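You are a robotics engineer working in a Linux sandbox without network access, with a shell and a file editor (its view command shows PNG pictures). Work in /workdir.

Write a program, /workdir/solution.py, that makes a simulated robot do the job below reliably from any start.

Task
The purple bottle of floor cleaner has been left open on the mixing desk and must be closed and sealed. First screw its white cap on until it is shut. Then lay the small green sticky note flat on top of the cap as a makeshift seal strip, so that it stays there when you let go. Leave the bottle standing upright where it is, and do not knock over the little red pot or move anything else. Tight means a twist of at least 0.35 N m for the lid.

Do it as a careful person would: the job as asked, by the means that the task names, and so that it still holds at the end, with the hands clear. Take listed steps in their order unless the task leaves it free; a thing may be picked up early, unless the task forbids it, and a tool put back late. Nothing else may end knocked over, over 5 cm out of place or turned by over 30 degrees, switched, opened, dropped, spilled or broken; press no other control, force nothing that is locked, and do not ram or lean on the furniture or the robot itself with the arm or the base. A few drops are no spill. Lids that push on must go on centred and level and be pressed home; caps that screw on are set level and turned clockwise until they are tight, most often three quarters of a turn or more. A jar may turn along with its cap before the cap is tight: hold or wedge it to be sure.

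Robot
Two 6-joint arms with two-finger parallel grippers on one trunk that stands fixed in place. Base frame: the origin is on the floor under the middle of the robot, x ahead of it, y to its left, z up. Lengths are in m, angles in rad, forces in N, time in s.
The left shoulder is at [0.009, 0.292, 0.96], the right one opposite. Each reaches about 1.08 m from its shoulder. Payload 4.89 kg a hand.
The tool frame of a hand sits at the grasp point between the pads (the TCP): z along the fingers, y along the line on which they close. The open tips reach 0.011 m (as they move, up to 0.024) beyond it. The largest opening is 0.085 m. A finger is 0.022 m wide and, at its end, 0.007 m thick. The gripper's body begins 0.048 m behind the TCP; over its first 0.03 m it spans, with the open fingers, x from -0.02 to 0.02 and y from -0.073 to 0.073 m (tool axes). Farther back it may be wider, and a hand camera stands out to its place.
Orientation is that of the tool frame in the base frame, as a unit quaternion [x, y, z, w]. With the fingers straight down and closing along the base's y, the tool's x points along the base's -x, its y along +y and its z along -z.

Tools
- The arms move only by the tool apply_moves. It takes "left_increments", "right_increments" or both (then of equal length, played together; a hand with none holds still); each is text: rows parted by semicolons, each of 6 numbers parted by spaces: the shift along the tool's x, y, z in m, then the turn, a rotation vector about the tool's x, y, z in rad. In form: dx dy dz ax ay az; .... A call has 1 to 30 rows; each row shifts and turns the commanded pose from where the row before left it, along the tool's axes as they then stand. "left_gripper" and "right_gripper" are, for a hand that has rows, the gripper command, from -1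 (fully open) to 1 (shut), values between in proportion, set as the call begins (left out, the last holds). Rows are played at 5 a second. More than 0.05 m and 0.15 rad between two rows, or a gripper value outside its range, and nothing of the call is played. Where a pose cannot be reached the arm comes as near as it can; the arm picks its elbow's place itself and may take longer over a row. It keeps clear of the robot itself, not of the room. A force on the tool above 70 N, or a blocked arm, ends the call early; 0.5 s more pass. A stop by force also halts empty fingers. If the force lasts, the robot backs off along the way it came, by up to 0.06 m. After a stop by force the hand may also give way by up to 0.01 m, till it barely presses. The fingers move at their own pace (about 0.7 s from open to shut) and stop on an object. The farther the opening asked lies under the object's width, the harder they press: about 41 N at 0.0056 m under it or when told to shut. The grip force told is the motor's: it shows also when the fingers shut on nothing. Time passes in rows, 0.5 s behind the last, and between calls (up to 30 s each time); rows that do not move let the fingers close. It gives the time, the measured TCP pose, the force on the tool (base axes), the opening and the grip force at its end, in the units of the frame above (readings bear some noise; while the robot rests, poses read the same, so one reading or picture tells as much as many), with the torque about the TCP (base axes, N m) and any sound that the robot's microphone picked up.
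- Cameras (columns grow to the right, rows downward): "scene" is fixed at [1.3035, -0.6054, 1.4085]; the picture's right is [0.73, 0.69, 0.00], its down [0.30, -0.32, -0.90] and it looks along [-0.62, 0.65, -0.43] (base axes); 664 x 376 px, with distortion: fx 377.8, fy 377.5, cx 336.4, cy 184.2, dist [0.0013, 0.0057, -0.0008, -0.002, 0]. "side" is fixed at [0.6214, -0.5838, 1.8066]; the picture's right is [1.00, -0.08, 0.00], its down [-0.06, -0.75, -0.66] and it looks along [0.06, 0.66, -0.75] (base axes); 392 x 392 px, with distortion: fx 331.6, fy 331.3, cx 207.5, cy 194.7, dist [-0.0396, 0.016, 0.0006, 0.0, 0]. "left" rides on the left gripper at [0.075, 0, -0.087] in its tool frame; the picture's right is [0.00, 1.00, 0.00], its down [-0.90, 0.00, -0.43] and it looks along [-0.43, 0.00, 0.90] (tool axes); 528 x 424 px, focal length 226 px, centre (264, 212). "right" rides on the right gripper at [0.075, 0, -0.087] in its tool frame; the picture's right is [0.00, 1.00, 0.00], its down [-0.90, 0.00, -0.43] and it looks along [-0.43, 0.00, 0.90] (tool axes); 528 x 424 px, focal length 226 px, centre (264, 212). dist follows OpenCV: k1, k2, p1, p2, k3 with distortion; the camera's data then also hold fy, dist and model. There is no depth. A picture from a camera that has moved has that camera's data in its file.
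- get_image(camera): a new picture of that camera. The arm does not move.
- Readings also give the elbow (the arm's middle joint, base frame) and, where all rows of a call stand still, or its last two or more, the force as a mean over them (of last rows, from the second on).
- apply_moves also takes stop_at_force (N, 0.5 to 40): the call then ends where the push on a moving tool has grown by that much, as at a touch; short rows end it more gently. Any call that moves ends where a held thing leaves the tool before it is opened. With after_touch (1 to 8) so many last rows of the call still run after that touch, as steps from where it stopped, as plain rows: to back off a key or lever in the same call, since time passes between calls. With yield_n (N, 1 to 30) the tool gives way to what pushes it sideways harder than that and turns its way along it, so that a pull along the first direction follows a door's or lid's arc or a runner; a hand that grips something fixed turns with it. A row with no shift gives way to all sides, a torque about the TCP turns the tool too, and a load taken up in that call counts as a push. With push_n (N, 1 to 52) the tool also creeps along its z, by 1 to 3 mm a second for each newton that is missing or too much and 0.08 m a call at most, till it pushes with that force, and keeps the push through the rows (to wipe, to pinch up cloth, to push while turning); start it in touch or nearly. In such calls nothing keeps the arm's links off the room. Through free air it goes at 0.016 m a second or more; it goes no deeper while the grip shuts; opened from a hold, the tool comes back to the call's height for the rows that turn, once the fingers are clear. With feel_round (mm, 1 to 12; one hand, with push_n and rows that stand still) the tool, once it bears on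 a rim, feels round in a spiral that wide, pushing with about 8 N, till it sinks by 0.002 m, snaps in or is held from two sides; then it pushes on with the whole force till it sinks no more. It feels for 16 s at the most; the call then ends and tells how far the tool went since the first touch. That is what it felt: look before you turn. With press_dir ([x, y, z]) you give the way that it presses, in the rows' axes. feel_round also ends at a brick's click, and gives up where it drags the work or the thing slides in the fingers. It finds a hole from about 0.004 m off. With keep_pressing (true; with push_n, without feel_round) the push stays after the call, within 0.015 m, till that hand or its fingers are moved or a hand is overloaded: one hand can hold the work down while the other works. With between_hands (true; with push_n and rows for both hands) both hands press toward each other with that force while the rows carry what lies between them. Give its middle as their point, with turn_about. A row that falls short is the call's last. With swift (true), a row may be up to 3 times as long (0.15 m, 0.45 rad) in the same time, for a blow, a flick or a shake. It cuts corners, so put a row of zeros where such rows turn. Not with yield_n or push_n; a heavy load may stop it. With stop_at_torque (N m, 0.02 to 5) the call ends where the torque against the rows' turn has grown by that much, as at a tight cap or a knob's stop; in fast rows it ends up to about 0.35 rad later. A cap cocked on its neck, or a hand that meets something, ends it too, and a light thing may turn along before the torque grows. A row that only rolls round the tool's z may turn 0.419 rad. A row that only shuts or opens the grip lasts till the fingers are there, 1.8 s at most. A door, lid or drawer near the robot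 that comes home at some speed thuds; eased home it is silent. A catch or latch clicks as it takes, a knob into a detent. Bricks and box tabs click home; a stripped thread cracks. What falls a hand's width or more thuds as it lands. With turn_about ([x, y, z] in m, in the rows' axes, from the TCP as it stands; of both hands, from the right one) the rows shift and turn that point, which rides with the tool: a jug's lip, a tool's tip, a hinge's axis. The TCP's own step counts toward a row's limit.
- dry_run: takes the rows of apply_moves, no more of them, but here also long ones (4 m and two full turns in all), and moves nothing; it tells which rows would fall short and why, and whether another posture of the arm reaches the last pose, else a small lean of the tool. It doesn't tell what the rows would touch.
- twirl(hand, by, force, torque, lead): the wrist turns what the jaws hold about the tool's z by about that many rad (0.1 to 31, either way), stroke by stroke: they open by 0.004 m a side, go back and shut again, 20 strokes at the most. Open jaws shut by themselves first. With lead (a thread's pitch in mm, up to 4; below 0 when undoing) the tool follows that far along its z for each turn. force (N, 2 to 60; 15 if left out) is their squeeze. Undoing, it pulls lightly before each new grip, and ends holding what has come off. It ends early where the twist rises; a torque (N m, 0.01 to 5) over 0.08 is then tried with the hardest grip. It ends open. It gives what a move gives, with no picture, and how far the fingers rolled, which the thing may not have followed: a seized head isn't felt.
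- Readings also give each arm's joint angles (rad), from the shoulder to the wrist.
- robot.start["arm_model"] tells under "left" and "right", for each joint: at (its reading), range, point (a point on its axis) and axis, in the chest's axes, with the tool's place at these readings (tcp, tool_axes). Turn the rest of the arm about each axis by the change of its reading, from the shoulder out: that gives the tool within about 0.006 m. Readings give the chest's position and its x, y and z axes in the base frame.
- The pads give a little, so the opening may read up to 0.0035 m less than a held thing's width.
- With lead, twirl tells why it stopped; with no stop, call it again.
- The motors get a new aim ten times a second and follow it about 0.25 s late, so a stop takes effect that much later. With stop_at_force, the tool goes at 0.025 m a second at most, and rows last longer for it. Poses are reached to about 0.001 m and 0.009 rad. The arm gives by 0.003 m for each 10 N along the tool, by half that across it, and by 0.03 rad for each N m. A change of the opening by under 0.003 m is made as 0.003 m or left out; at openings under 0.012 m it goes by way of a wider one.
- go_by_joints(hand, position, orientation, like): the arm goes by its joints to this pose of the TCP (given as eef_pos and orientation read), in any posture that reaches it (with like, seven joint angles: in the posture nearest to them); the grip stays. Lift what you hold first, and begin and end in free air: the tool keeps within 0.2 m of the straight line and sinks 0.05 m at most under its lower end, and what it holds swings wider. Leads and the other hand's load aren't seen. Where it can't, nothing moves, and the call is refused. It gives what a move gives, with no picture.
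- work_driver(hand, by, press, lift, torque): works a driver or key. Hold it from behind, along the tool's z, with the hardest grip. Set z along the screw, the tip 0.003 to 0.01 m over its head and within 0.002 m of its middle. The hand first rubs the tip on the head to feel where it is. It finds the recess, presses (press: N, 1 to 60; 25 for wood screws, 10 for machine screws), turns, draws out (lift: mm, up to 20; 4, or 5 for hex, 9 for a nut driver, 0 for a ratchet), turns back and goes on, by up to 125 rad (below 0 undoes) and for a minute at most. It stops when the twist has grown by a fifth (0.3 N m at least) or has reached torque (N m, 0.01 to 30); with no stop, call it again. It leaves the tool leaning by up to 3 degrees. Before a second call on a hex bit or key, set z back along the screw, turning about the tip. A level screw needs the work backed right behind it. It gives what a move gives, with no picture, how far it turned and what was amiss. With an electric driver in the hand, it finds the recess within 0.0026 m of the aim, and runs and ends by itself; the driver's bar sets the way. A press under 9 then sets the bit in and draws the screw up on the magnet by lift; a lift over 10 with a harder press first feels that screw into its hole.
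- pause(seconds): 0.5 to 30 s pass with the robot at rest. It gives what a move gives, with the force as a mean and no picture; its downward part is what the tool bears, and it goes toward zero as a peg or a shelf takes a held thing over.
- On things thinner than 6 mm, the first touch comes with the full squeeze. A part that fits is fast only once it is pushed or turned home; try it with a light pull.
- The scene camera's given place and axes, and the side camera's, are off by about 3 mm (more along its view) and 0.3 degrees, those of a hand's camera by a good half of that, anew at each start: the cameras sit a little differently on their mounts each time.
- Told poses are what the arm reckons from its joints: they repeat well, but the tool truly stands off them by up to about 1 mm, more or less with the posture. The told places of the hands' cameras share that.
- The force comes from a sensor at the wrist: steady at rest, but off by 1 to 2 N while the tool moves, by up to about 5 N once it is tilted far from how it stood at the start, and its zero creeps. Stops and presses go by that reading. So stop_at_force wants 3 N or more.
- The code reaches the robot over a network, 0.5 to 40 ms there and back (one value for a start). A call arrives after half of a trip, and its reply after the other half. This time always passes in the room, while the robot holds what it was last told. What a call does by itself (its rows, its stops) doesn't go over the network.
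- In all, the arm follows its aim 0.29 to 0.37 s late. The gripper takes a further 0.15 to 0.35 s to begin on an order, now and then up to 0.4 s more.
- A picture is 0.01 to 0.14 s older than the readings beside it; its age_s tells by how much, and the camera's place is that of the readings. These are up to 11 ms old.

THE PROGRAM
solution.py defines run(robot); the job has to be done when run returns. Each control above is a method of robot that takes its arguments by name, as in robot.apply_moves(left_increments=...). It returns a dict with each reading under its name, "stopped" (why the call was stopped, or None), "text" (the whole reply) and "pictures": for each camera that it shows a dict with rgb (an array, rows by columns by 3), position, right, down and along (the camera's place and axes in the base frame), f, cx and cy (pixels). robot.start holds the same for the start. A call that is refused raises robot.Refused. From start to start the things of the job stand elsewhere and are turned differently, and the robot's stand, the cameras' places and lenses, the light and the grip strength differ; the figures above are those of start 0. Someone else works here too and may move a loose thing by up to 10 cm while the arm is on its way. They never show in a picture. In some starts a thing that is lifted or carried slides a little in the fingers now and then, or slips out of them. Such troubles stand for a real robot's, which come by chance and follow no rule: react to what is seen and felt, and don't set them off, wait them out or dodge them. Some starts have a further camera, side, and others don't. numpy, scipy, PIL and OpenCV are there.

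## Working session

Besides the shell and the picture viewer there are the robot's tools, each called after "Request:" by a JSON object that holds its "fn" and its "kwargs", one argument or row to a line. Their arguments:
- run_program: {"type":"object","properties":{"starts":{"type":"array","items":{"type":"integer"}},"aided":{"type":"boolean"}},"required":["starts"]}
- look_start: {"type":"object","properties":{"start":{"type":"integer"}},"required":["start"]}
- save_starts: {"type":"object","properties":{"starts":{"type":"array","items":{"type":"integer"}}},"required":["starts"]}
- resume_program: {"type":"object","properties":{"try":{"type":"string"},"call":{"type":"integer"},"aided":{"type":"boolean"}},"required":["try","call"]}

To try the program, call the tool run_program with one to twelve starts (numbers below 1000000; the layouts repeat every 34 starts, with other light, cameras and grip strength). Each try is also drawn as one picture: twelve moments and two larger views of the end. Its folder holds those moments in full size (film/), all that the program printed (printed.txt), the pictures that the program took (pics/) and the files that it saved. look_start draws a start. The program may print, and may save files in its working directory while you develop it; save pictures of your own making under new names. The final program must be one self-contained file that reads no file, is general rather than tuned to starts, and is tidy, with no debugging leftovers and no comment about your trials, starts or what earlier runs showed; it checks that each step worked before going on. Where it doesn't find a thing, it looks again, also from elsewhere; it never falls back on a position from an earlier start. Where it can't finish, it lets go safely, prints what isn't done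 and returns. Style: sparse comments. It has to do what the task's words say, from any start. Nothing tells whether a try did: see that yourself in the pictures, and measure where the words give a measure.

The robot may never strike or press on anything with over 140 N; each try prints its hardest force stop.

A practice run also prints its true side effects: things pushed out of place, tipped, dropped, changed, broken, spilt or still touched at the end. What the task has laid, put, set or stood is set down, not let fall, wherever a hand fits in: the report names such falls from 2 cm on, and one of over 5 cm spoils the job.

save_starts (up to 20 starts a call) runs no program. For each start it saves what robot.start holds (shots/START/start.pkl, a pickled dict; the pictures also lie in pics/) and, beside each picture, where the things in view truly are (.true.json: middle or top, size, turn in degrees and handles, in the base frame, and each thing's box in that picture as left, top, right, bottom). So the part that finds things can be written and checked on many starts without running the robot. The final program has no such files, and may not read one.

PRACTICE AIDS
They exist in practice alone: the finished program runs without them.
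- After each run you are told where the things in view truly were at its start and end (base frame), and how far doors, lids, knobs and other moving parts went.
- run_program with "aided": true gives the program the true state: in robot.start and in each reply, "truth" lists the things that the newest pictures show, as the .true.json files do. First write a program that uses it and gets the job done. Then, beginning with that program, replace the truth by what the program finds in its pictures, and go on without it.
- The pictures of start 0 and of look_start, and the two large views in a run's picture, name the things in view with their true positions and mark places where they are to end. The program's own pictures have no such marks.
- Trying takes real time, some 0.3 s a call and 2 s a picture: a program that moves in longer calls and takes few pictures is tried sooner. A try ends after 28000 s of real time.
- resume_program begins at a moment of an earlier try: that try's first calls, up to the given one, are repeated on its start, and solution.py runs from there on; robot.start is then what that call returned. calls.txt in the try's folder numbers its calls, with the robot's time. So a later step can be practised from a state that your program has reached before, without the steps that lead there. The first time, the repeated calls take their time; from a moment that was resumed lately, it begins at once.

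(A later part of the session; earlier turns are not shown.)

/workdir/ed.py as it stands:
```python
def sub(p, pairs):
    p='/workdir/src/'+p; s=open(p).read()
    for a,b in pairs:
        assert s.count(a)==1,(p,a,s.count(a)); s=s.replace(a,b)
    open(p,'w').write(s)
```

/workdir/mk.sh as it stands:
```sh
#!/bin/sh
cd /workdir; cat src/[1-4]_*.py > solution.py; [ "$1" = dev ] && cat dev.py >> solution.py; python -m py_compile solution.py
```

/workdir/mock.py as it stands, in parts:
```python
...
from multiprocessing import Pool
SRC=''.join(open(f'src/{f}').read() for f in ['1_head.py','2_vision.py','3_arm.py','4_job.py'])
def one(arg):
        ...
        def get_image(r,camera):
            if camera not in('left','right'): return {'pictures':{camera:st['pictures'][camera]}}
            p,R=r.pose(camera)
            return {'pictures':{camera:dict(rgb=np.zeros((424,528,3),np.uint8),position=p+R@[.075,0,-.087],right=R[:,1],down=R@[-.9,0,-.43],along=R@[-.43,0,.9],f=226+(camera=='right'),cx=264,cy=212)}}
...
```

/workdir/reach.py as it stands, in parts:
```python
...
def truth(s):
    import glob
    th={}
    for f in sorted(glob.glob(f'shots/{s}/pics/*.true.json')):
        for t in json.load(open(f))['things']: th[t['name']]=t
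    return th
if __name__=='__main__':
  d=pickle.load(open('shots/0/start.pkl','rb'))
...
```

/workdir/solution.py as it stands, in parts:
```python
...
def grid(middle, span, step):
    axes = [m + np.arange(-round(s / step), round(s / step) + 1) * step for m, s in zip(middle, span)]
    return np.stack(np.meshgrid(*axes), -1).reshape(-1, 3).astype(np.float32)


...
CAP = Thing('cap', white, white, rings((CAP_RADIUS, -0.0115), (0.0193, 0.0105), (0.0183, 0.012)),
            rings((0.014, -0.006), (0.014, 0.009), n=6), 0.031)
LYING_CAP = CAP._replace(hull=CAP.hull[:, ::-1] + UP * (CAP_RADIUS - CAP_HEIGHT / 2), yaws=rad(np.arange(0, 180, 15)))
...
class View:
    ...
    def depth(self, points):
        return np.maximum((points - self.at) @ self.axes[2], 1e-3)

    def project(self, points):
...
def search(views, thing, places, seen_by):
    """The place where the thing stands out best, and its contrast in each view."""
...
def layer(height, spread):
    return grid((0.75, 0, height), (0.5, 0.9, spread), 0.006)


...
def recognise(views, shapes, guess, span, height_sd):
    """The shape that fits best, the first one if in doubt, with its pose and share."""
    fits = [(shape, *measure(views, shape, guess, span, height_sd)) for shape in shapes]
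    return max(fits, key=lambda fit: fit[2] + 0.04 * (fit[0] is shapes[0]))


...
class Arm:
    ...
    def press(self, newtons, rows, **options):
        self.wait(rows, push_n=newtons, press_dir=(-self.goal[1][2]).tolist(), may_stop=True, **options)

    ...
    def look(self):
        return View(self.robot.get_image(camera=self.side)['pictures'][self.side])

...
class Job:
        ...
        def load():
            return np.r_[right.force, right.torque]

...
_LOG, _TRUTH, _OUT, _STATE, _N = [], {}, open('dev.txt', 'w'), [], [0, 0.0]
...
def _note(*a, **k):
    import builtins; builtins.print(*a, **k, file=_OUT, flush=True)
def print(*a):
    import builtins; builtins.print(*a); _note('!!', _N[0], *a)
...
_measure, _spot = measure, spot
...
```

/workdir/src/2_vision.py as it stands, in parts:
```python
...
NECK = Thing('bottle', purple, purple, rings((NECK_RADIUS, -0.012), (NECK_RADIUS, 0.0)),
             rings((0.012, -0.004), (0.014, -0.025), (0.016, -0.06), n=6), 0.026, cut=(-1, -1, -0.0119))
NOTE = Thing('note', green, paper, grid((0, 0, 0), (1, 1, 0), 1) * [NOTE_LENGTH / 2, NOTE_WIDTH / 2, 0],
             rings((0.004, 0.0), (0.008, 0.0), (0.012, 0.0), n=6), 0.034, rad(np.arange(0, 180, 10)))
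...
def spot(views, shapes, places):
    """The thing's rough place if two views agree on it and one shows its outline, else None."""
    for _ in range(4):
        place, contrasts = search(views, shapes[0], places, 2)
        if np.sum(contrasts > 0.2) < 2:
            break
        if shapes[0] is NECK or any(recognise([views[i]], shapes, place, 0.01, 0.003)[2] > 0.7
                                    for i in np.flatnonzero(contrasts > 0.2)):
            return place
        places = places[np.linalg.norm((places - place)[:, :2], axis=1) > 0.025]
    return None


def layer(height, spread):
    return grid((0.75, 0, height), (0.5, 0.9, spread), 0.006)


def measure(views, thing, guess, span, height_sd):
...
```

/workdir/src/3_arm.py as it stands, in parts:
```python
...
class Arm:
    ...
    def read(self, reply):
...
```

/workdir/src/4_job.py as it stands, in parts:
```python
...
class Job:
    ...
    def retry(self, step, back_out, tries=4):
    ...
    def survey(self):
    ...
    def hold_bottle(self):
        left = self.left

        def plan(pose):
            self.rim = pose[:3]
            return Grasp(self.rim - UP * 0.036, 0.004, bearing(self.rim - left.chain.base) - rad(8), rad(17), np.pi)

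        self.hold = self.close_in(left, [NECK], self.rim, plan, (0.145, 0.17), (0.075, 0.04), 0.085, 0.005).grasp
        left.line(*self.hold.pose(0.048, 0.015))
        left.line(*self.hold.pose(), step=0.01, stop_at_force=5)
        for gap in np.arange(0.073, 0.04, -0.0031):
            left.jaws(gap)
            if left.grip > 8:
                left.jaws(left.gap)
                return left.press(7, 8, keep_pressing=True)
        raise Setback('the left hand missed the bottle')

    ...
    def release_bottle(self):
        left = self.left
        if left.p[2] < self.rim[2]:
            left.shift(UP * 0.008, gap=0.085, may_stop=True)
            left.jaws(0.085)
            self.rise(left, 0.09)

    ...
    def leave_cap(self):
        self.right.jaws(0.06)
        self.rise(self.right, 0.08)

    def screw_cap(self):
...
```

Request:
{"fn": "run_program", "kwargs": {
  "starts": [63,64,65,67,129],
  "aided": true
}}

```text
start 63: the program ran to its end; ended at 302 s after 190 calls; force stops 0; side effects: none; picture: runs/037_start63/film.png
truly, at the start (base frame, m): cleaner bottle middle [0.856, 0.006, 0.968], turned 93.0 degrees; sticky note middle [0.771, 0.149, 0.894], turned -45.0 degrees; lid middle [0.997, -0.106, 0.853], turned -45.0 degrees
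truly, at the end (base frame, m): cleaner bottle middle [0.864, -0.004, 0.968], turned 123.0 degrees; sticky note middle [0.861, -0.004, 1.096], turned -35.0 degrees; lid middle [0.864, -0.004, 1.084], turned 80.0 degrees; earplug pot middle [0.771, 0.149, 0.869], turned -45.0 degrees; controller stop button middle [0.941, 0.291, 0.956], slid to -0.0 (shut 0.0, open 0.003); controller rewind button middle [0.921, 0.31, 0.956], slid to -0.0 (shut 0.0, open 0.003); controller play button middle [0.96, 0.271, 0.956], slid to -0.0 (shut 0.0, open 0.003); controller record button middle [0.98, 0.251, 0.956], slid to -0.0 (shut 0.0, open 0.003); master fader middle [0.899, 0.344, 0.965], slid to 0.042 (shut 0.0, open 0.085); reverb fader middle [0.869, 0.353, 0.956], slid to 0.025 (shut 0.0, open 0.085); backing fader middle [0.856, 0.379, 0.961], slid to 0.0352 (shut 0.0, open 0.085); jog wheel middle [0.99, 0.305, 0.986], turned to 0.0 degrees (shut 0.0, open 270.0); vocal fader middle [0.84, 0.402, 0.965], slid to 0.042 (shut 0.0, open 0.085); pad fader middle [0.818, 0.419, 0.962], slid to 0.0377 (shut 0.0, open 0.085); controller loop button middle [0.999, 0.354, 1.007], slid to -0.0 (shut 0.0, open 0.003); master mute button middle [0.949, 0.394, 1.003], slid to -0.0 (shut 0.0, open 0.003)
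truly, parts that move: controller stop button slides from 0 (shut) to 3 (open) mm: -0 at the start, -0 to -0 on the way, -0 at the end; controller rewind button slides from 0 (shut) to 3 (open) mm: -0 at the start, -0 to -0 on the way, -0 at the end; controller play button slides from 0 (shut) to 3 (open) mm: -0 at the start, -0 to -0 on the way, -0 at the end; master fader slides from 0 (shut) to 85 (open) mm: 42.5 at the start, 42 to 42.5 on the way, 42 at the end; reverb fader slides from 0 (shut) to 85 (open) mm: 25.5 at the start, 25 to 25.5 on the way, 25 at the end; controller record button slides from 0 (shut) to 3 (open) mm: -0 at the start, -0 to -0 on the way, -0 at the end; backing fader slides from 0 (shut) to 85 (open) mm: 35.7 at the start, 35.2 to 35.7 on the way, 35.2 at the end; jog wheel turns from 0 (shut) to 270 (open) degrees: 0 at the start, 0 to 0 on the way, 0 at the end
The cap is tight and the note lies on it.

start 64: the program ran to its end; ended at 307 s after 197 calls; force stops 0; side effects: none; picture: runs/037_start64/film.png
truly, at the start (base frame, m): cleaner bottle middle [0.889, -0.11, 0.968], turned 22.0 degrees; sticky note middle [0.771, 0.078, 0.894], turned -45.0 degrees; lid middle [0.997, -0.177, 0.853], turned -45.0 degrees
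truly, at the end (base frame, m): cleaner bottle middle [0.891, -0.112, 0.968], turned 3.0 degrees; sticky note middle [0.888, -0.112, 1.096], turned -40.0 degrees; lid middle [0.891, -0.112, 1.083], turned 36.0 degrees; earplug pot middle [0.77, 0.079, 0.869], turned -45.0 degrees; controller record button middle [0.98, 0.18, 0.956], slid to -0.0 (shut 0.0, open 0.003); controller play button middle [0.961, 0.2, 0.956], slid to -0.0 (shut 0.0, open 0.003); controller stop button middle [0.941, 0.22, 0.956], slid to -0.0 (shut 0.0, open 0.003); controller rewind button middle [0.921, 0.239, 0.956], slid to -0.0 (shut 0.0, open 0.003); master fader middle [0.899, 0.273, 0.965], slid to 0.042 (shut 0.0, open 0.085); jog wheel middle [0.99, 0.234, 0.986], turned to 0.0 degrees (shut 0.0, open 270.0); reverb fader middle [0.869, 0.282, 0.956], slid to 0.025 (shut 0.0, open 0.085); backing fader middle [0.856, 0.308, 0.961], slid to 0.0352 (shut 0.0, open 0.085); controller bounce button middle [1.039, 0.243, 1.007], slid to -0.0 (shut 0.0, open 0.003); controller click button middle [1.019, 0.263, 1.007], slid to -0.0 (shut 0.0, open 0.003); desk up button middle [0.866, -0.209, 0.797], slid to -0.0 (shut 0.0, open 0.003); controller loop button middle [0.999, 0.282, 1.007], slid to -0.0 (shut 0.0, open 0.003)
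truly, parts that move: controller play button slides from 0 (shut) to 3 (open) mm: -0 at the start, -0 to -0 on the way, -0 at the end; controller record button slides from 0 (shut) to 3 (open) mm: -0 at the start, -0 to -0 on the way, -0 at the end; controller stop button slides from 0 (shut) to 3 (open) mm: -0 at the start, -0 to -0 on the way, -0 at the end; controller rewind button slides from 0 (shut) to 3 (open) mm: -0 at the start, -0 to -0 on the way, -0 at the end; master fader slides from 0 (shut) to 85 (open) mm: 42.5 at the start, 42 to 42.5 on the way, 42 at the end; jog wheel turns from 0 (shut) to 270 (open) degrees: 0 at the start, 0 to 0 on the way, 0 at the end; reverb fader slides from 0 (shut) to 85 (open) mm: 25.5 at the start, 25 to 25.5 on the way, 25 at the end; backing fader slides from 0 (shut) to 85 (open) mm: 35.7 at the start, 35.2 to 35.7 on the way, 35.2 at the end
The cap is tight and the note lies on it.

start 65: the program ran to its end; ended at 308 s after 202 calls; force stops 0; side effects: none; picture: runs/037_start65/film.png
truly, at the start (base frame, m): cleaner bottle middle [0.923, 0.063, 0.968], turned -149.0 degrees; sticky note middle [0.7, 0.148, 0.894], turned -45.0 degrees; lid middle [0.926, -0.106, 0.853], turned -45.0 degrees
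truly, at the end (base frame, m): cleaner bottle middle [0.926, 0.063, 0.968], turned 158.0 degrees; sticky note middle [0.925, 0.063, 1.096], turned -30.0 degrees; lid middle [0.926, 0.063, 1.084], turned 6.0 degrees; controller record button middle [0.91, 0.251, 0.956], slid to -0.0 (shut 0.0, open 0.003); controller play button middle [0.89, 0.271, 0.956], slid to -0.0 (shut 0.0, open 0.003); jog wheel middle [0.919, 0.304, 0.986], turned to 0.0 degrees (shut 0.0, open 270.0); controller stop button middle [0.87, 0.29, 0.956], slid to -0.0 (shut 0.0, open 0.003); controller rewind button middle [0.85, 0.31, 0.956], slid to -0.0 (shut 0.0, open 0.003); controller bounce button middle [0.968, 0.314, 1.007], slid to -0.0 (shut 0.0, open 0.003); master fader middle [0.828, 0.344, 0.965], slid to 0.042 (shut 0.0, open 0.085); controller click button middle [0.948, 0.333, 1.007], slid to -0.0 (shut 0.0, open 0.003); controller loop button middle [0.929, 0.353, 1.007], slid to -0.0 (shut 0.0, open 0.003); controller undo button middle [0.986, 0.332, 1.023], slid to -0.0 (shut 0.0, open 0.003); reverb fader middle [0.798, 0.353, 0.956], slid to 0.025 (shut 0.0, open 0.085); controller mark button middle [0.967, 0.352, 1.023], slid to -0.0 (shut 0.0, open 0.003); controller save button middle [0.947, 0.371, 1.023], slid to -0.0 (shut 0.0, open 0.003)
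truly, parts that move: controller record button slides from 0 (shut) to 3 (open) mm: -0 at the start, -0 to -0 on the way, -0 at the end; controller play button slides from 0 (shut) to 3 (open) mm: -0 at the start, -0 to -0 on the way, -0 at the end; controller stop button slides from 0 (shut) to 3 (open) mm: -0 at the start, -0 to -0 on the way, -0 at the end; jog wheel turns from 0 (shut) to 270 (open) degrees: 0 at the start, 0 to 0 on the way, 0 at the end; controller rewind button slides from 0 (shut) to 3 (open) mm: -0 at the start, -0 to -0 on the way, -0 at the end; master fader slides from 0 (shut) to 85 (open) mm: 42.5 at the start, 42 to 42.5 on the way, 42 at the end; controller bounce button slides from 0 (shut) to 3 (open) mm: -0 at the start, -0 to -0 on the way, -0 at the end; controller click button slides from 0 (shut) to 3 (open) mm: -0 at the start, -0 to -0 on the way, -0 at the end
The cap is tight and the note lies on it.

start 67: the program ran to its end; ended at 316 s after 204 calls; force stops 0; side effects: none; picture: runs/037_start67/film.png
truly, at the start (base frame, m): cleaner bottle middle [0.918, 0.075, 0.968], turned -124.0 degrees; sticky note middle [0.7, 0.148, 0.894], turned -45.0 degrees; lid middle [0.926, -0.106, 0.853], turned -45.0 degrees
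truly, at the end (base frame, m): cleaner bottle middle [0.907, 0.079, 0.968], turned -126.0 degrees; sticky note middle [0.908, 0.079, 1.096], turned -29.0 degrees; lid middle [0.907, 0.079, 1.083], turned 45.0 degrees; controller play button middle [0.89, 0.271, 0.956], slid to -0.0 (shut 0.0, open 0.003); controller stop button middle [0.87, 0.29, 0.956], slid to -0.0 (shut 0.0, open 0.003); controller record button middle [0.91, 0.251, 0.956], slid to -0.0 (shut 0.0, open 0.003); jog wheel middle [0.919, 0.304, 0.986], turned to 0.0 degrees (shut 0.0, open 270.0); controller rewind button middle [0.85, 0.31, 0.956], slid to -0.0 (shut 0.0, open 0.003); master fader middle [0.828, 0.344, 0.965], slid to 0.0419 (shut 0.0, open 0.085); controller click button middle [0.948, 0.333, 1.007], slid to -0.0 (shut 0.0, open 0.003); reverb fader middle [0.798, 0.353, 0.956], slid to 0.0249 (shut 0.0, open 0.085); controller loop button middle [0.929, 0.353, 1.007], slid to -0.0 (shut 0.0, open 0.003); controller bounce button middle [0.968, 0.314, 1.007], slid to -0.0 (shut 0.0, open 0.003); master mute button middle [0.878, 0.394, 1.003], slid to -0.0 (shut 0.0, open 0.003); controller mark button middle [0.967, 0.352, 1.023], slid to -0.0 (shut 0.0, open 0.003); controller save button middle [0.947, 0.371, 1.023], slid to -0.0 (shut 0.0, open 0.003)
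truly, parts that move: controller play button slides from 0 (shut) to 3 (open) mm: -0 at the start, -0 to -0 on the way, -0 at the end; controller record button slides from 0 (shut) to 3 (open) mm: -0 at the start, -0 to -0 on the way, -0 at the end; controller stop button slides from 0 (shut) to 3 (open) mm: -0 at the start, -0 to -0 on the way, -0 at the end; jog wheel turns from 0 (shut) to 270 (open) degrees: 0 at the start, 0 to 0 on the way, 0 at the end; controller rewind button slides from 0 (shut) to 3 (open) mm: -0 at the start, -0 to -0 on the way, -0 at the end; master fader slides from 0 (shut) to 85 (open) mm: 42.5 at the start, 41.9 to 42.5 on the way, 41.9 at the end; controller click button slides from 0 (shut) to 3 (open) mm: -0 at the start, -0 to -0 on the way, -0 at the end; reverb fader slides from 0 (shut) to 85 (open) mm: 25.5 at the start, 24.9 to 25.5 on the way, 24.9 at the end
The cap is tight and the note lies on it.

start 129: the program ran to its end; ended at 393 s after 233 calls; force stops 0; side effects: none; picture: runs/037_start129/film.png
truly, at the start (base frame, m): cleaner bottle middle [0.472, -0.484, 0.968], turned -168.0 degrees; sticky note middle [0.55, -0.39, 0.894], turned -90.0 degrees; lid middle [0.53, -0.73, 0.853], turned -90.0 degrees; computer mouse middle [0.57, 0.12, 0.861], turned -90.0 degrees; computer keyboard middle [0.562, -0.147, 0.851], turned -90.0 degrees
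truly, at the end (base frame, m): cleaner bottle middle [0.472, -0.483, 0.968], turned -167.0 degrees; sticky note middle [0.55, -0.39, 0.894], turned -90.0 degrees; lid middle [0.53, -0.73, 0.853], turned -90.0 degrees; earplug pot middle [0.55, -0.39, 0.869], turned -90.0 degrees; desk mat middle [0.582, -0.213, 0.842], turned -90.0 degrees; controller rewind button middle [0.771, -0.382, 0.956], slid to -0.0 (shut 0.0, open 0.003); controller stop button middle [0.771, -0.41, 0.956], slid to -0.0 (shut 0.0, open 0.003); reverb fader middle [0.764, -0.315, 0.956], slid to 0.0246 (shut 0.0, open 0.085); controller play button middle [0.771, -0.438, 0.956], slid to -0.0 (shut 0.0, open 0.003); master fader middle [0.778, -0.342, 0.964], slid to 0.0416 (shut 0.0, open 0.085); computer keyboard middle [0.562, -0.147, 0.851], turned -90.0 degrees; controller record button middle [0.771, -0.466, 0.956], slid to -0.0 (shut 0.0, open 0.003); backing fader middle [0.773, -0.287, 0.961], slid to 0.0348 (shut 0.0, open 0.085); vocal fader middle [0.778, -0.26, 0.964], slid to 0.0416 (shut 0.0, open 0.085); pad fader middle [0.775, -0.232, 0.962], slid to 0.0373 (shut 0.0, open 0.085); jog wheel middle [0.815, -0.435, 0.986], turned to 0.0 degrees (shut 0.0, open 270.0)
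truly, parts that move: hat fader slides from 0 (shut) to 85 (open) mm: 25.5 at the start, 25.5 to 25.5 on the way, 25.5 at the end; reverb fader slides from 0 (shut) to 85 (open) mm: 25.5 at the start, 24.6 to 25.5 on the way, 24.6 at the end; backing fader slides from 0 (shut) to 85 (open) mm: 35.7 at the start, 34.8 to 35.7 on the way, 34.8 at the end; master fader slides from 0 (shut) to 85 (open) mm: 42.5 at the start, 41.6 to 42.5 on the way, 41.6 at the end; controller rewind button slides from 0 (shut) to 3 (open) mm: -0 at the start, -0 to -0 on the way, -0 at the end; vocal fader slides from 0 (shut) to 85 (open) mm: 42.5 at the start, 41.6 to 42.5 on the way, 41.6 at the end; pad fader slides from 0 (shut) to 85 (open) mm: 38.2 at the start, 37.3 to 38.2 on the way, 37.3 at the end; controller stop button slides from 0 (shut) to 3 (open) mm: -0 at the start, -0 to -0 on the way, -0 at the end
Setback: the right hand fell short of its place
Setback: the right hand fell short of its place
Setback: the right hand fell short of its place
Setback: the right hand fell short of its place
Setback: the right hand fell short of its place
Setback: the right hand fell short of its place
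Setback: the right hand fell short of its place
Setback: the right hand fell short of its place
Setback: the right hand fell short of its place
Setback: the right hand fell short of its place
Setback: the right hand fell short of its place
Setback: the right hand fell short of its place
Setback: the right hand fell short of its place
Setback: the right hand fell short of its place
Setback: the right hand fell short of its place
Not done: the cap is not on the bottle; the cap is not tight; the note is not on the cap (the right hand fell short of its place).
```

```bash
cd /workdir && head -24 runs/037_start129/dev.txt | cut -c1-150; for s in 63 65 64; do echo == $s; sed -n '/hold_bottle/,/take_note/p' runs/037_start$s/dev.txt | grep -v lying | sed 's/stopped in //; s/; the commanded.*//; s/err \[[^]]*\] //' | cut -c1-140; done
```

```text
   0 c3 spot bottle5 None
   1 c6 spot bottle6 [ -2.  14. -17.]
   2 c6 spot note6 [ 0.8 -1.2 -3.2]
   3 c6 spot cap6 [  4.  850.   -0.2]
> hold_bottle c6 t9 Lgap 85.1 Rgap 85.1 FL [1.1 0.1 0.3] FR [ 0.  -0.2 -0.3]
   4 c10 bottle1 q0.91 err [ 8.   0.2 -1.1] tilt 0 y-168 b-168.0
   5 c12 bottle2 q0.84 err [-1.4  0.5  1.8] tilt 0 y-168 b-168.0
      stop 16 stopped in row 1 (left hand): the held thing left the tool; the commanded pose is now the 
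> put_cap_on c18 t28 Lgap 69.6 Rgap 85.1 FL [1.6 0.4 6.3] FR [ 0.2 -0.5 -0.2]
   6 c22 bottle1 q0.71 err [0.1 1.1 0.9] tilt 0 y-168 b-168.0
   7 c24 bottle2 q0.68 err [0.5 1.2 0.7] tilt 0 y-168 b-168.0
> find_cap c26 t41 Lgap 69.6 Rgap 65.3 FL [1.5 0.5 6.4] FR [-2.2  0.3 -0.5]
!! 29 Setback: the right hand fell short of its place
> leave_cap c29 t49 Lgap 69.6 Rgap 65.3 FL [1.2 1.  6.4] FR [-2.8  0.  -0.1]
> put_cap_on c32 t53 Lgap 69.6 Rgap 60.5 FL [1.3 1.  6.4] FR [-1.6  0.2 -1. ]
   8 c36 bottle1 q0.77 err [ 0.6  0.6 -0.1] tilt 0 y-168 b-168.0
   9 c38 bottle2 q0.75 err [-0.2  0.6  0.5] tilt 0 y-168 b-168.0
> find_cap c40 t65 Lgap 69.6 Rgap 65.3 FL [0.9 1.2 6.7] FR [-2.4  0.  -0.1]
!! 43 Setback: the right hand fell short of its place
> leave_cap c43 t72 Lgap 69.1 Rgap 65.3 FL [1.1 1.  6.4] FR [-1.2  1.1 -0.7]
> put_cap_on c46 t76 Lgap 69.1 Rgap 60.5 FL [0.9 0.9 6.7] FR [-2.   0.5 -0.7]
   10 c50 bottle1 q0.71 err [0.1 0.5 0.2] tilt 0 y-168 b-168.0
   11 c52 bottle2 q0.72 err [-0.1  0.6  0.4] tilt 0 y-168 b-168.0
> find_cap c54 t89 Lgap 69.1 Rgap 65.3 FL [1.2 1.5 6.4] FR [-2.4  0.3 -0.7]
== 63
> hold_bottle c6 t7 Lgap 85.2 Rgap 85.2 FL [ 0.8  0.8 -0.5] FR [ 0.1  0.3 -1.9]
   3 c10 bottle1 q0.89 tilt 0 y93 b93.0
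   4 c12 bottle2 q0.89 tilt 0 y93 b93.0
> put_cap_on c20 t30 Lgap 64.3 Rgap 85.2 FL [-0.6 -0.   5.7] FR [ 0.  -0.2 -2. ]
      stop 21 row 19 (left hand): the held thing left the tool
   5 c25 bottle1 q0.81 tilt 0 y104 b104.0
   6 c27 bottle2 q0.80 tilt 0 y104 b104.0
> find_cap c29 t44 Lgap 64.8 Rgap 65.3 FL [-1.   1.5  7.4] FR [ 2.3 -1.7 -4.2]
   7 c33 cap1 q1.00 tilt 0 y-45 b105.0
   9 c35 cap2 q0.99 tilt 0 y-45 b105.0
   11 c42 cap1 q0.67 tilt 0 y-36 b105.0
> seat_cap c42 t66 Lgap 64.3 Rgap 39.1 FL [0.5 0.3 7.5] FR [ 2.1 -1.9 -4.6]
      stop 44 row 4 (right hand): the force on the tool changed by as much as was asked; the 
      stop 45 row 3 (right hand): it sank and bears again, or is held from two sides; the com
   12 c47 cap1 q0.99 tilt 0 y-36 b105.0
> screw_cap c47 t75 Lgap 64.3 Rgap 55.2 FL [-0.5  1.6  7.5] FR [ 2.6 -1.6 -3.5]
   13 c52 cap1 q0.98 tilt 0 y-36 b106.0
10:0.05 20:0.08 30:0.14 34:0.09 44:0.04    14 c64 cap1 q1.00 tilt 0 y-80 b106.0
54:0.02 64:0.04 74:0.04 84:0.04 88:0.07    15 c76 cap1 q0.98 tilt 0 y-123 b106.0
98:0.11 108:0.07 118:0.11       stop 82 row 5 (left hand): the held thing left the tool
128:0.11 132:0.06    16 c89 cap1 q0.99 tilt 1 y-166 b109.0
      stop 92 row 2 (left hand): the held thing left the tool
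142:0.16 146:0.15 150:0.10 160:0.15 164:0.11 174:0.07 176:0.04    17 c104 cap1 q0.95 tilt 1 y151 b114.0
186:0.06 196:0.07       stop 109 row 2 (left hand): the held thing left the tool
206:0.09 216:0.04 > clamp_bottle c111 t175 Lgap 64.8 Rgap 39.1 FL [-0.3  4.3  4.6] FR [-0.6 -1.7  0.2]
220:0.04    18 c119 cap1 q1.00 tilt 1 y109 b122.0
230:0.07 240:0.27 244:0.36 248:0.45 252:0.56 > leave_cap c126 t199 Lgap 62.9 Rgap 38.9 FL [-1.4  3.6 19.4] FR [ 0.5 -1.7 -0.9]
> release_bottle c129 t204 Lgap 62.9 Rgap 60.0 FL [-1.2  0.8 20.4] FR [ 1.7 -0.4 -3.7]
> take_note c133 t209 Lgap 85.2 Rgap 60.0 FL [1.6 1.6 0. ] FR [ 1.3 -0.8 -3.9]
== 65
> hold_bottle c6 t7 Lgap 85.3 Rgap 85.3 FL [2.7 1.  0.5] FR [-1.8 -0.3  0.6]
   3 c10 bottle1 q0.88 tilt 0 y-149 b-149.0
   4 c12 bottle2 q0.84 tilt 0 y-149 b-149.0
      stop 16 row 1 (left hand): the held thing left the tool
> put_cap_on c19 t29 Lgap 69.8 Rgap 85.3 FL [4.2 1.7 4.7] FR [-1.7 -0.4  0.6]
   5 c23 bottle1 q0.75 tilt 0 y-159 b-159.0
   6 c25 bottle2 q0.76 tilt 0 y-159 b-159.0
> find_cap c27 t42 Lgap 69.8 Rgap 65.2 FL [5.7 3.5 7.1] FR [-1.1  1.5  0.7]
   7 c31 cap1 q0.96 tilt 0 y-45 b-160.0
   9 c33 cap2 q0.96 tilt 0 y-45 b-160.0
   11 c40 cap1 q0.74 tilt 4 y-46 b-160.0
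> seat_cap c40 t63 Lgap 69.8 Rgap 39.2 FL [4.1 4.  6.8] FR [-0.5  0.8  1.2]
      stop 42 row 8 (right hand): the force on the tool changed by as much as was asked; the 
   12 c44 cap1 q0.90 tilt 0 y-46 b-161.0
> screw_cap c44 t68 Lgap 69.8 Rgap 54.7 FL [4.9 3.6 7.3] FR [-1.   1.5  1.7]
   13 c49 cap1 q0.91 tilt 0 y-46 b-161.0
      stop 52 row 5 (left hand): the held thing left the tool
10:-0.05 20:0.04 30:0.06 40:0.05       stop 57 row 5 (left hand): the held thing left the tool
44:-0.00    14 c63 cap1 q0.88 tilt 0 y-91 b-167.0
      stop 65 row 1 (left hand): the held thing left the tool
      stop 66 row 1 (left hand): the held thing left the tool
      stop 67 row 1 (left hand): the held thing left the tool
54:0.05 64:0.04 74:0.02 84:0.08 88:0.16    15 c78 cap1 q0.92 tilt 0 y-135 b178.0
92:0.11 102:0.06 112:0.01 122:0.00 132:0.02    16 c90 cap1 q0.91 tilt 0 y-179 b178.0
142:-0.03 152:0.02 162:0.04 172:-0.00 176:0.14    17 c102 cap1 q0.89 tilt 0 y138 b177.0
180:0.09 190:0.04 200:0.03 210:0.01 220:0.05    18 c114 cap1 q0.93 tilt 0 y93 b176.0
> clamp_bottle c116 t174 Lgap 68.8 Rgap 39.2 FL [4.5 1.9 1.6] FR [0.3 0.2 1.7]
230:0.05 240:0.00 250:0.00 260:0.05 264:0.08    19 c128 cap1 q0.93 tilt 0 y48 b169.0
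274:0.03 284:0.19 288:0.31 292:0.27 296:0.22 300:0.18 304:0.47 308:0.57 > leave_cap c138 t210 Lgap 59.0 Rgap 39.2 FL [ 4.8  6.5 20.2] FR [-3
> release_bottle c141 t215 Lgap 59.0 Rgap 60.1 FL [ 5.6  4.  20.4] FR [-2.6  0.3  1.5]
> take_note c145 t220 Lgap 85.3 Rgap 60.1 FL [4.  2.1 1.5] FR [-2.8  0.2  1.3]
== 64
> hold_bottle c6 t7 Lgap 85.1 Rgap 85.1 FL [-1.6 -0.3 -0.3] FR [-1.7  1.4  0.8]
   3 c10 bottle1 q0.88 tilt 0 y22 b22.0
   4 c12 bottle2 q0.87 tilt 0 y22 b22.0
> put_cap_on c20 t30 Lgap 70.4 Rgap 85.1 FL [-2.3 -0.2  5.6] FR [-2.   1.5  0.7]
   5 c24 bottle1 q0.77 tilt 0 y20 b20.0
   6 c26 bottle2 q0.77 tilt 0 y20 b20.0
> find_cap c28 t43 Lgap 71.3 Rgap 65.1 FL [-2.  -1.1  7.1] FR [-1.8 -1.   0.1]
   7 c32 cap1 q1.00 tilt 0 y-45 b20.0
   9 c34 cap2 q1.00 tilt 0 y-45 b20.0
   11 c41 cap1 q0.49 tilt 7 y-40 b20.0
> seat_cap c41 t64 Lgap 71.3 Rgap 39.1 FL [-4.  -1.   6.9] FR [-2.1 -1.  -0.2]
      stop 43 row 3 (right hand): the force on the tool changed by as much as was asked; the 
      stop 44 row 3 (right hand): it sank and bears again, or is held from two sides; the com
   12 c46 cap1 q0.91 tilt 0 y-40 b19.0
> screw_cap c46 t75 Lgap 72.0 Rgap 55.7 FL [-3.1 -1.1  7.2] FR [-1.7 -0.9  0.9]
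   13 c51 cap1 q0.95 tilt 0 y-40 b19.0
10:0.04 20:0.04 30:0.07 40:0.03 44:0.00    14 c63 cap1 q0.94 tilt 0 y-84 b19.0
54:0.07 64:0.02 74:0.02 84:0.04 88:0.08    15 c75 cap1 q0.95 tilt 0 y-127 b18.0
98:0.03 108:-0.00 118:0.01 128:0.02 132:0.01    16 c87 cap1 q0.95 tilt 0 y-171 b17.0
142:-0.00 152:-0.01 162:-0.02 172:0.07 176:0.05    17 c99 cap1 q0.93 tilt 0 y145 b16.0
186:0.00 196:0.03 206:0.07 216:0.10 > clamp_bottle c105 t162 Lgap 71.3 Rgap 39.6 FL [-2.5 -2.3  6.6] FR [-6.   1.9  3.5]
220:0.07    18 c113 cap1 q0.93 tilt 0 y101 b14.0
230:0.03 240:0.05 250:0.12 260:0.17 264:0.23    19 c125 cap1 q0.92 tilt 0 y58 b12.0
268:0.34 272:0.39 276:0.51 280:0.46 284:0.53 288:0.59 > leave_cap c133 t205 Lgap 66.5 Rgap 39.6 FL [-4.5  0.3 19.2] FR [-0.4 -1.3  6.2]
> release_bottle c136 t210 Lgap 66.5 Rgap 60.5 FL [-3.2 -0.9 19. ] FR [-2.1  1.1  0.3]
> take_note c140 t215 Lgap 84.9 Rgap 60.5 FL [-3.3 -1.7 -0.6] FR [-2.7  0.9  0.4]
```

```bash
cd /workdir && cat > t16.py <<'E'
import pickle,sys
import solution as S
from solution import *
np.set_printoptions(precision=2,suppress=True)
L=pickle.load(open('runs/037_start129/log.pkl','rb'))
e=L[3]; views=[View(p) for p in e[1]]
ims=[]
for name,pl in (('mouse',e[6]),('cap',e[5][0])):
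    pl,c=search(views,CAP,grid(pl,(0.012,0.012,0.006),0.006),2)
    print(name,pl,c)
    S._N.append(1)
    for i in np.flatnonzero(c>0.1):
        print('   ',i,[(np.round(f[0][:3]-pl,3).tolist(),round(f[1],2)) for f in (S._measure([views[i]],sh,pl,0.01,0.003) for sh in (CAP,LYING_CAP))], round(float(views[i].depth(pl)),2))
    row=[]
    for v in views:
        x,y=v.project(pl[None])[0]
        im=cv2.warpAffine(v.rgb,np.float32([[4,0,100-4*x],[0,4,100-4*y]]),(200,200)); row.append(im)
    ims.append(np.hstack(row))
cv2.imwrite('v/s.png',np.vstack(ims)[...,::-1])
E
python t16.py; cat t1.py | head -40; ls shots | wc -l
```

```text
mouse [0.53 0.12 0.85] [0.31 0.36 0.49 0.34 0.   0.  ]
    0 [([0.006, -0.008, 0.0], np.float32(0.5)), ([0.02, -0.019, -0.0], np.float32(0.65))] 1.0
    1 [([0.005, 0.005, -0.0], np.float32(0.72)), ([0.001, -0.003, -0.0], np.float32(0.7))] 0.58
    2 [([0.003, 0.002, 0.0], np.float32(0.65)), ([-0.002, -0.003, 0.0], np.float32(0.62))] 0.49
    3 [([0.004, -0.005, -0.0], np.float32(0.6)), ([0.007, -0.006, 0.0], np.float32(0.59))] 0.94
cap [ 0.53 -0.73  0.85] [0.34 0.55 0.   0.56 0.   0.02]
    0 [([0.008, -0.001, -0.0], np.float32(0.74)), ([0.021, 0.002, 0.0], np.float32(0.67))] 0.79
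    1 [([0.0, -0.001, 0.0], np.float32(1.0)), ([-0.006, 0.006, 0.0], np.float32(1.0))] 0.58
    3 [([0.006, 0.001, 0.0], np.float32(1.0)), ([0.007, 0.005, -0.0], np.float32(0.69))] 1.08
from kin import *
import pickle, json
from reach import truth
34[ WARN:0@1.084] global loadsave.cpp:1063 imwrite_ Unsupported depth image for selected encoder is fallbacked to CV_8U.
```

View /workdir/v/s.png

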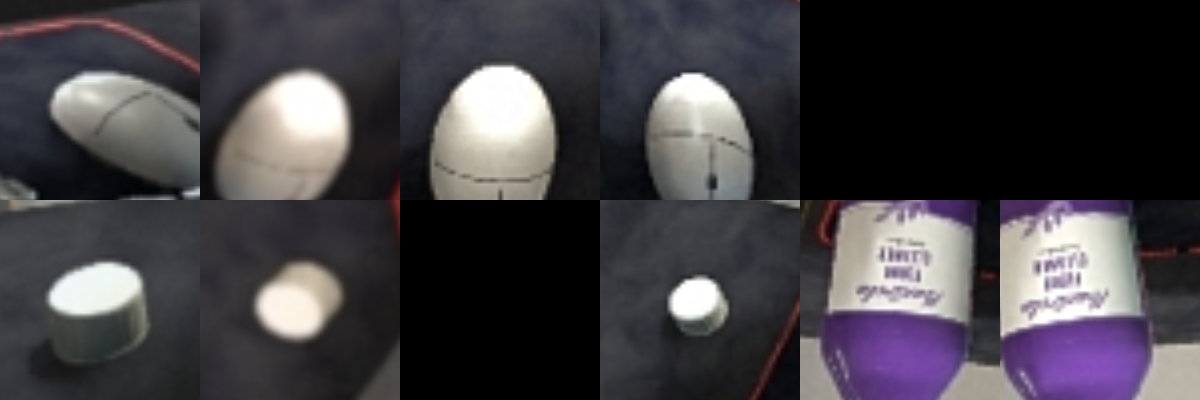

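```bash
cd /workdir && cat > t17.py <<'E'
import pickle,sys,glob,time
import solution as S
from solution import *
from multiprocessing import Pool
from reach import truth
np.set_printoptions(precision=2,suppress=True)
S.measure=S._measure
def cands(views,shapes,z,sp,true):
    places=layer(z,sp); out=[]
    for _ in range(6):
        pl,c=search(views,shapes[0],places,2)
        if np.sum(c>0.2)<2: break
        sh=sorted([recognise([views[i]],shapes,pl,0.01,0.003)[2] for i in np.flatnonzero(c>0.2)])[::-1]
        out.append((np.linalg.norm((pl-true)[:2])<0.02,round(float(sh[0]),2),round(float(sh[1]),2),round(float(c.max()),2)))
        places=places[np.linalg.norm((places-pl)[:,:2],axis=1)>0.025]
    return out
def one(f):
    res=[]
    if isinstance(f,int):
        st=pickle.load(open(f'shots/{f}/start.pkl','rb')); T=truth(f); v=[View(p) for p in st['pictures'].values()]
        return [(f,'cap',len(v),cands(v,[CAP,LYING_CAP],0.853,0.006,np.array(T['lid']['centre'])))]
    for e in pickle.load(open(f,'rb')):
        if e[0]=='spot' and e[2] in('cap',) and len(e)==7:
            t=e[5][0] if e[5] else e[6]
            if t is None: continue
            res.append((f.split('/')[1],e[2],len(e[1]),cands([View(p) for p in e[1]],[CAP,LYING_CAP],e[3][2],0.006,t)))
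    return res
if __name__=='__main__':
    R=sum(Pool().map(one,sorted(glob.glob('runs/03[1-9]_*/log.pkl'))+list(range(34)),1),[])
    pickle.dump(R,open('v/cands.pkl','wb'))
    T=sorted((max(c[1:] for c in r[3] if c[0]),r[0],r[2]) for r in R if any(c[0] for c in r[3]))
    F=sorted(((c[1:],r[0],r[2]) for r in R for c in r[3] if not c[0]),reverse=True)
    print('true lowest',T[:12]); print('false highest',F[:12]); print('no true',[(r[0],r[2]) for r in R if not any(c[0] for c in r[3])]); print('rank',[(r[0],[c[0] for c in r[3]].index(True)) for r in R if any(c[0] for c in r[3]) and not r[3][0][0]])
E
time python t17.py | sed 's/np.True_/T/g'
```

```text
Traceback (most recent call last):
  File "/workdir/t17.py", line 31, in <module>
    T=sorted((max(c[1:] for c in r[3] if c[0]),r[0],r[2]) for r in R if any(c[0] for c in r[3]))
TypeError: '<' not supported between instances of 'int' and 'str'

real	1m58.338s
user	3m32.786s
sys	0m15.254s
```

```bash
cd /workdir && cat > t18.py <<'E'
import pickle
R=[(str(r[0]),)+r[1:] for r in pickle.load(open('v/cands.pkl','rb'))]
T=sorted((max(c[1:] for c in r[3] if c[0]),r[0],r[2]) for r in R if any(c[0] for c in r[3]))
F=sorted(((c[1:],r[0],r[2]) for r in R for c in r[3] if not c[0]),reverse=True)
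print(len(R),'true lowest',T[:14]); print('false highest',F[:14]); print('no true',[(r[0],r[2]) for r in R if not any(c[0] for c in r[3])]); print('rank',[(r[0],[c[0] for c in r[3]].index(True)) for r in R if any(c[0] for c in r[3]) and not r[3][0][0]])
E
python t18.py
```

```text
75 true lowest [((1.0, 0.59, 0.61), '13', 4), ((1.0, 0.85, 0.59), '20', 4), ((1.0, 0.89, 0.53), '29', 4), ((1.0, 0.9, 0.61), '19', 4), ((1.0, 0.91, 0.62), '5', 4), ((1.0, 0.95, 0.47), '18', 4), ((1.0, 0.95, 0.59), '28', 4), ((1.0, 0.95, 0.61), '11', 4), ((1.0, 0.96, 0.54), '24', 4), ((1.0, 0.96, 0.65), '27', 4), ((1.0, 0.97, 0.52), '8', 4), ((1.0, 0.99, 0.53), '17', 4), ((1.0, 1.0, 0.27), '036_start95', 5), ((1.0, 1.0, 0.46), '036_start53', 6)]
false highest [((1.0, 1.0, 0.54), '036_start58', 6), ((1.0, 1.0, 0.52), '035_start50', 6), ((1.0, 1.0, 0.5), '036_start59', 6), ((1.0, 1.0, 0.5), '031_start9', 6), ((1.0, 1.0, 0.48), '036_start55', 6), ((1.0, 1.0, 0.48), '036_start54', 6), ((1.0, 1.0, 0.48), '031_start3', 6), ((1.0, 1.0, 0.46), '035_start47', 6), ((1.0, 1.0, 0.43), '32', 4), ((1.0, 1.0, 0.41), '031_start14', 6), ((1.0, 1.0, 0.39), '031_start7', 6), ((1.0, 1.0, 0.39), '031_start2', 6), ((1.0, 1.0, 0.33), '035_start51', 6), ((1.0, 1.0, 0.32), '14', 4)]
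no true []
rank [('035_start61', 1), ('036_start95', 1), ('037_start129', 3), ('26', 1)]
```

```bash
cd /workdir && python - <<'E'
s=open('t17.py').read()
s=s.replace("out.append((np.linalg.norm((pl-true)[:2])<0.02,","out.append((np.linalg.norm((pl-true)[:2])<0.06,").replace("round(float(c.max()),2)))","round(float(c.max()),2),pl.round(2).tolist()))")
s=s.replace("if e[0]=='spot' and e[2] in('cap',) and len(e)==7:","if e[0]=='spot' and e[2]==TH and len(e)==7:").replace("[CAP,LYING_CAP],e[3][2],0.006,t","SH,e[3][2],SP,t")
s=s.replace("cands(v,[CAP,LYING_CAP],0.853,0.006,np.array(T['lid']['centre']))","cands(v,SH,0.853 if TH=='cap' else 0.9,SP,np.array(T['lid' if TH=='cap' else 'sticky note']['centre']))")
s=s.replace("def cands(","TH=sys.argv[1]; SH,SP=([CAP,LYING_CAP],0.006) if TH=='cap' else ([NOTE],0.036)\ndef cands(")
s=s[:s.index("    T=sorted")]
open('t17.py','w').write(s)
E
python t17.py cap; python t18.py;  python t17.py note; python t18.py
```

```text
75 true lowest [((1.0, 0.59, 0.61, [0.96, -0.14, 0.86]), '13', 4), ((1.0, 0.85, 0.59, [0.92, -0.1, 0.85]), '20', 4), ((1.0, 0.89, 0.53, [1.0, -0.1, 0.86]), '29', 4), ((1.0, 0.9, 0.61, [1.0, -0.17, 0.86]), '19', 4), ((1.0, 0.91, 0.62, [0.96, -0.14, 0.85]), '5', 4), ((1.0, 0.95, 0.47, [1.03, -0.14, 0.86]), '18', 4), ((1.0, 0.95, 0.59, [1.0, -0.17, 0.86]), '28', 4), ((1.0, 0.95, 0.61, [0.92, -0.11, 0.86]), '11', 4), ((1.0, 0.96, 0.54, [1.0, -0.17, 0.85]), '24', 4), ((1.0, 0.96, 0.65, [0.53, -0.72, 0.86]), '27', 4), ((1.0, 0.97, 0.52, [0.96, -0.14, 0.85]), '8', 4), ((1.0, 0.99, 0.53, [1.0, -0.18, 0.85]), '17', 4), ((1.0, 1.0, 0.27, [0.53, -0.73, 0.85]), '036_start95', 5), ((1.0, 1.0, 0.46, [1.0, -0.17, 0.85]), '036_start53', 6)]
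false highest [((0.91, 0.9, 0.45, [0.76, 0.1, 0.86]), '035_start47', 6), ((0.89, 0.85, 0.27, [0.8, 0.07, 0.86]), '036_start62', 6), ((0.88, 0.75, 0.32, [0.74, 0.14, 0.85]), '036_start38', 6), ((0.86, 0.76, 0.3, [0.78, 0.1, 0.85]), '031_start8', 6), ((0.84, 0.44, 0.46, [0.37, 0.46, 0.85]), '035_start66', 6), ((0.81, 0.61, 0.27, [0.44, 0.37, 0.85]), '035_start40', 6), ((0.8, 0.56, 0.37, [0.49, 0.34, 0.85]), '035_start51', 6), ((0.78, 0.7, 0.29, [0.56, 0.42, 0.85]), '035_start49', 6), ((0.78, 0.45, 0.32, [0.4, 0.5, 0.85]), '16', 4), ((0.74, 0.69, 0.27, [0.65, 0.24, 0.86]), '11', 4), ((0.74, 0.68, 0.39, [0.33, 0.5, 0.86]), '037_start65', 6), ((0.73, 0.68, 0.32, [0.52, 0.37, 0.85]), '18', 4), ((0.73, 0.56, 0.22, [0.69, 0.2, 0.85]), '036_start56', 6), ((0.73, 0.47, 0.35, [0.37, 0.46, 0.86]), '035_start44', 6)]
no true []
rank [('035_start61', 1), ('036_start95', 1), ('037_start129', 3), ('26', 1)]
80 true lowest [((1.0, 1.0, 0.58, [0.7, 0.15, 0.9]), '031_start11', 3), ((1.0, 1.0, 0.58, [0.7, 0.15, 0.9]), '031_start11', 3), ((1.0, 1.0, 0.59, [0.7, 0.14, 0.89]), '11', 4), ((1.0, 1.0, 0.72, [0.55, -0.39, 0.89]), '27', 4), ((1.0, 1.0, 0.9, [0.76, 0.1, 0.89]), '19', 4), ((1.0, 1.0, 0.91, [0.7, 0.15, 0.89]), '031_start11', 6), ((1.0, 1.0, 0.91, [0.74, 0.16, 0.92]), '16', 4), ((1.0, 1.0, 0.92, [0.73, 0.12, 0.9]), '22', 4), ((1.0, 1.0, 0.92, [0.77, 0.08, 0.9]), '037_start64', 6), ((1.0, 1.0, 0.94, [0.7, 0.15, 0.9]), '035_start45', 6), ((1.0, 1.0, 0.95, [0.55, -0.39, 0.89]), '031_start27', 3), ((1.0, 1.0, 0.95, [0.73, 0.11, 0.89]), '035_start47', 6), ((1.0, 1.0, 0.95, [0.74, 0.11, 0.89]), '32', 4), ((1.0, 1.0, 0.95, [0.77, 0.15, 0.89]), '21', 4)]
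false highest [((1.0, 0.78, 0.92, [0.79, 0.02, 0.94]), '25', 4), ((0.85, 0.7, 0.63, [1.16, 0.11, 0.86]), '031_start15', 6), ((0.85, 0.65, 0.81, [1.07, 0.11, 0.87]), '031_start3', 6), ((0.85, 0.41, 0.84, [0.72, -0.57, 0.88]), '031_start11', 4), ((0.83, 0.41, 0.85, [0.72, -0.54, 0.89]), '031_start11', 4), ((0.81, 0.64, 0.79, [0.77, -0.62, 0.88]), '036_start95', 5), ((0.81, 0.58, 0.71, [1.04, 0.14, 0.86]), '11', 4), ((0.81, 0.58, 0.58, [1.16, 0.09, 0.9]), '035_start52', 6), ((0.81, 0.56, 0.77, [1.04, 0.14, 0.86]), '031_start11', 6), ((0.81, 0.53, 0.92, [1.02, 0.14, 0.88]), '20', 4), ((0.78, 0.74, 0.88, [0.77, -0.62, 0.88]), '031_start27', 10), ((0.78, 0.63, 0.53, [0.94, 0.24, 0.95]), '031_start8', 6), ((0.78, 0.6, 0.89, [1.09, 0.14, 0.88]), '036_start55', 6), ((0.78, 0.55, 0.68, [0.97, 0.27, 0.95]), '036_start55', 6)]
no true [('031_start11', 3), ('031_start11', 4)]
rank [('031_start27', 1), ('19', 1), ('31', 1)]
```

```bash
cd /workdir && python - <<'E'
from ed import sub
sub('2_vision.py',[('''    """The thing's rough place if two views agree on it and one shows its outline, else None."""
    for _ in range(4):
        place, contrasts = search(views, shapes[0], places, 2)
        if np.sum(contrasts > 0.2) < 2:
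            break
        if shapes[0] is NECK or any(recognise([views[i]], shapes, place, 0.01, 0.003)[2] > 0.7
                                    for i in np.flatnonzero(contrasts > 0.2)):
            return place
        places = places[np.linalg.norm((places - place)[:, :2], axis=1) > 0.025]
    return None
''','''    """The thing's rough place if two views agree on it and one shows its outline, else None."""
    best, best_share = None, 0.85
    for _ in range(10):
        place, contrasts = search(views, shapes[0], places, 2)
        showing = [view for view, contrast in zip(views, contrasts) if contrast > 0.2]
        if len(showing) < 2:
            break
        for view in showing:
            share = 1 if shapes[0] is NECK else recognise([view], shapes, place, 0.01, 0.003)[2]
            if share > 0.95:
                return place
            if share > best_share:
                best, best_share = place, share
        places = places[np.linalg.norm((places - place)[:, :2], axis=1) > 0.025]
    return best
''')])
E
./mk.sh dev; python - <<'E'
import numpy as np,pickle,glob
from reach import truth
r=[]
for s in range(34):
    b=truth(s)['cleaner bottle']; c=b['centre']; h=np.degrees(np.arctan2(c[1]-0.292,c[0]-0.009))-8
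    r.append((round((b['yaw']-h)%180),s))
print(sorted(r))
import solution as S
from solution import *
for f in sorted(glob.glob('runs/03[1-9]_*/log.pkl')):
    for e in pickle.load(open(f,'rb')):
        if e[0]=='measure' and e[5] and e[2]=='lying' and 60<e[5][2]<120 and len(e[1])==1: print(f.split('/')[1],round(e[7],2),end='; ')
L=pickle.load(open('runs/037_start129/log.pkl','rb')); e=L[3]; S.measure=S._measure
print(S._spot([View(p) for p in e[1]],[CAP,LYING_CAP],layer(e[3][2],0.006)).tolist())
E
```

```text
[(6, 22), (12, 24), (17, 4), (23, 32), (41, 16), (50, 7), (53, 31), (54, 30), (61, 8), (62, 2), (64, 3), (66, 15), (77, 33), (79, 13), (79, 27), (80, 26), (84, 1), (89, 19), (94, 5), (97, 9), (97, 23), (113, 0), (118, 21), (120, 25), (120, 29), (138, 11), (142, 12), (142, 14), (149, 10), (154, 20), (156, 6), (163, 28), (166, 17), (178, 18)]Traceback (most recent call last):
  File "<stdin>", line 12, in <module>
TypeError: print() got an unexpected keyword argument 'end'
```

```bash
cd /workdir && python - <<'E'
from ed import sub
sub('4_job.py',[("return left.press(7, 8, keep_pressing=True)","return left.press(5, 5)")])
E
./mk.sh dev; cat >> solution.py <<'E'
def _stop(j): raise SystemError
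def _run(robot):
    j = Job(robot); j.survey(); j.hold_bottle(); j.retry(j.put_cap_on, j.set_cap_aside, tries=15); j.screw_cap(); j.leave_cap(); j.release_bottle(); robot.get_image(camera='scene')
    _note('END', _TRUTH['cleaner bottle'])
E
python - <<'E'
import pickle,numpy as np,builtins
import solution as S
L=pickle.load(open('/workdir/runs/037_start129/log.pkl','rb')); e=L[3]; S.measure=S._measure
print(S._spot([S.View(p) for p in e[1]],[S.CAP,S.LYING_CAP],S.layer(e[3][2],0.006)).tolist())
E
```

```text
[0.527999997138977, -0.7319999933242798, 0.852285623550415]
```

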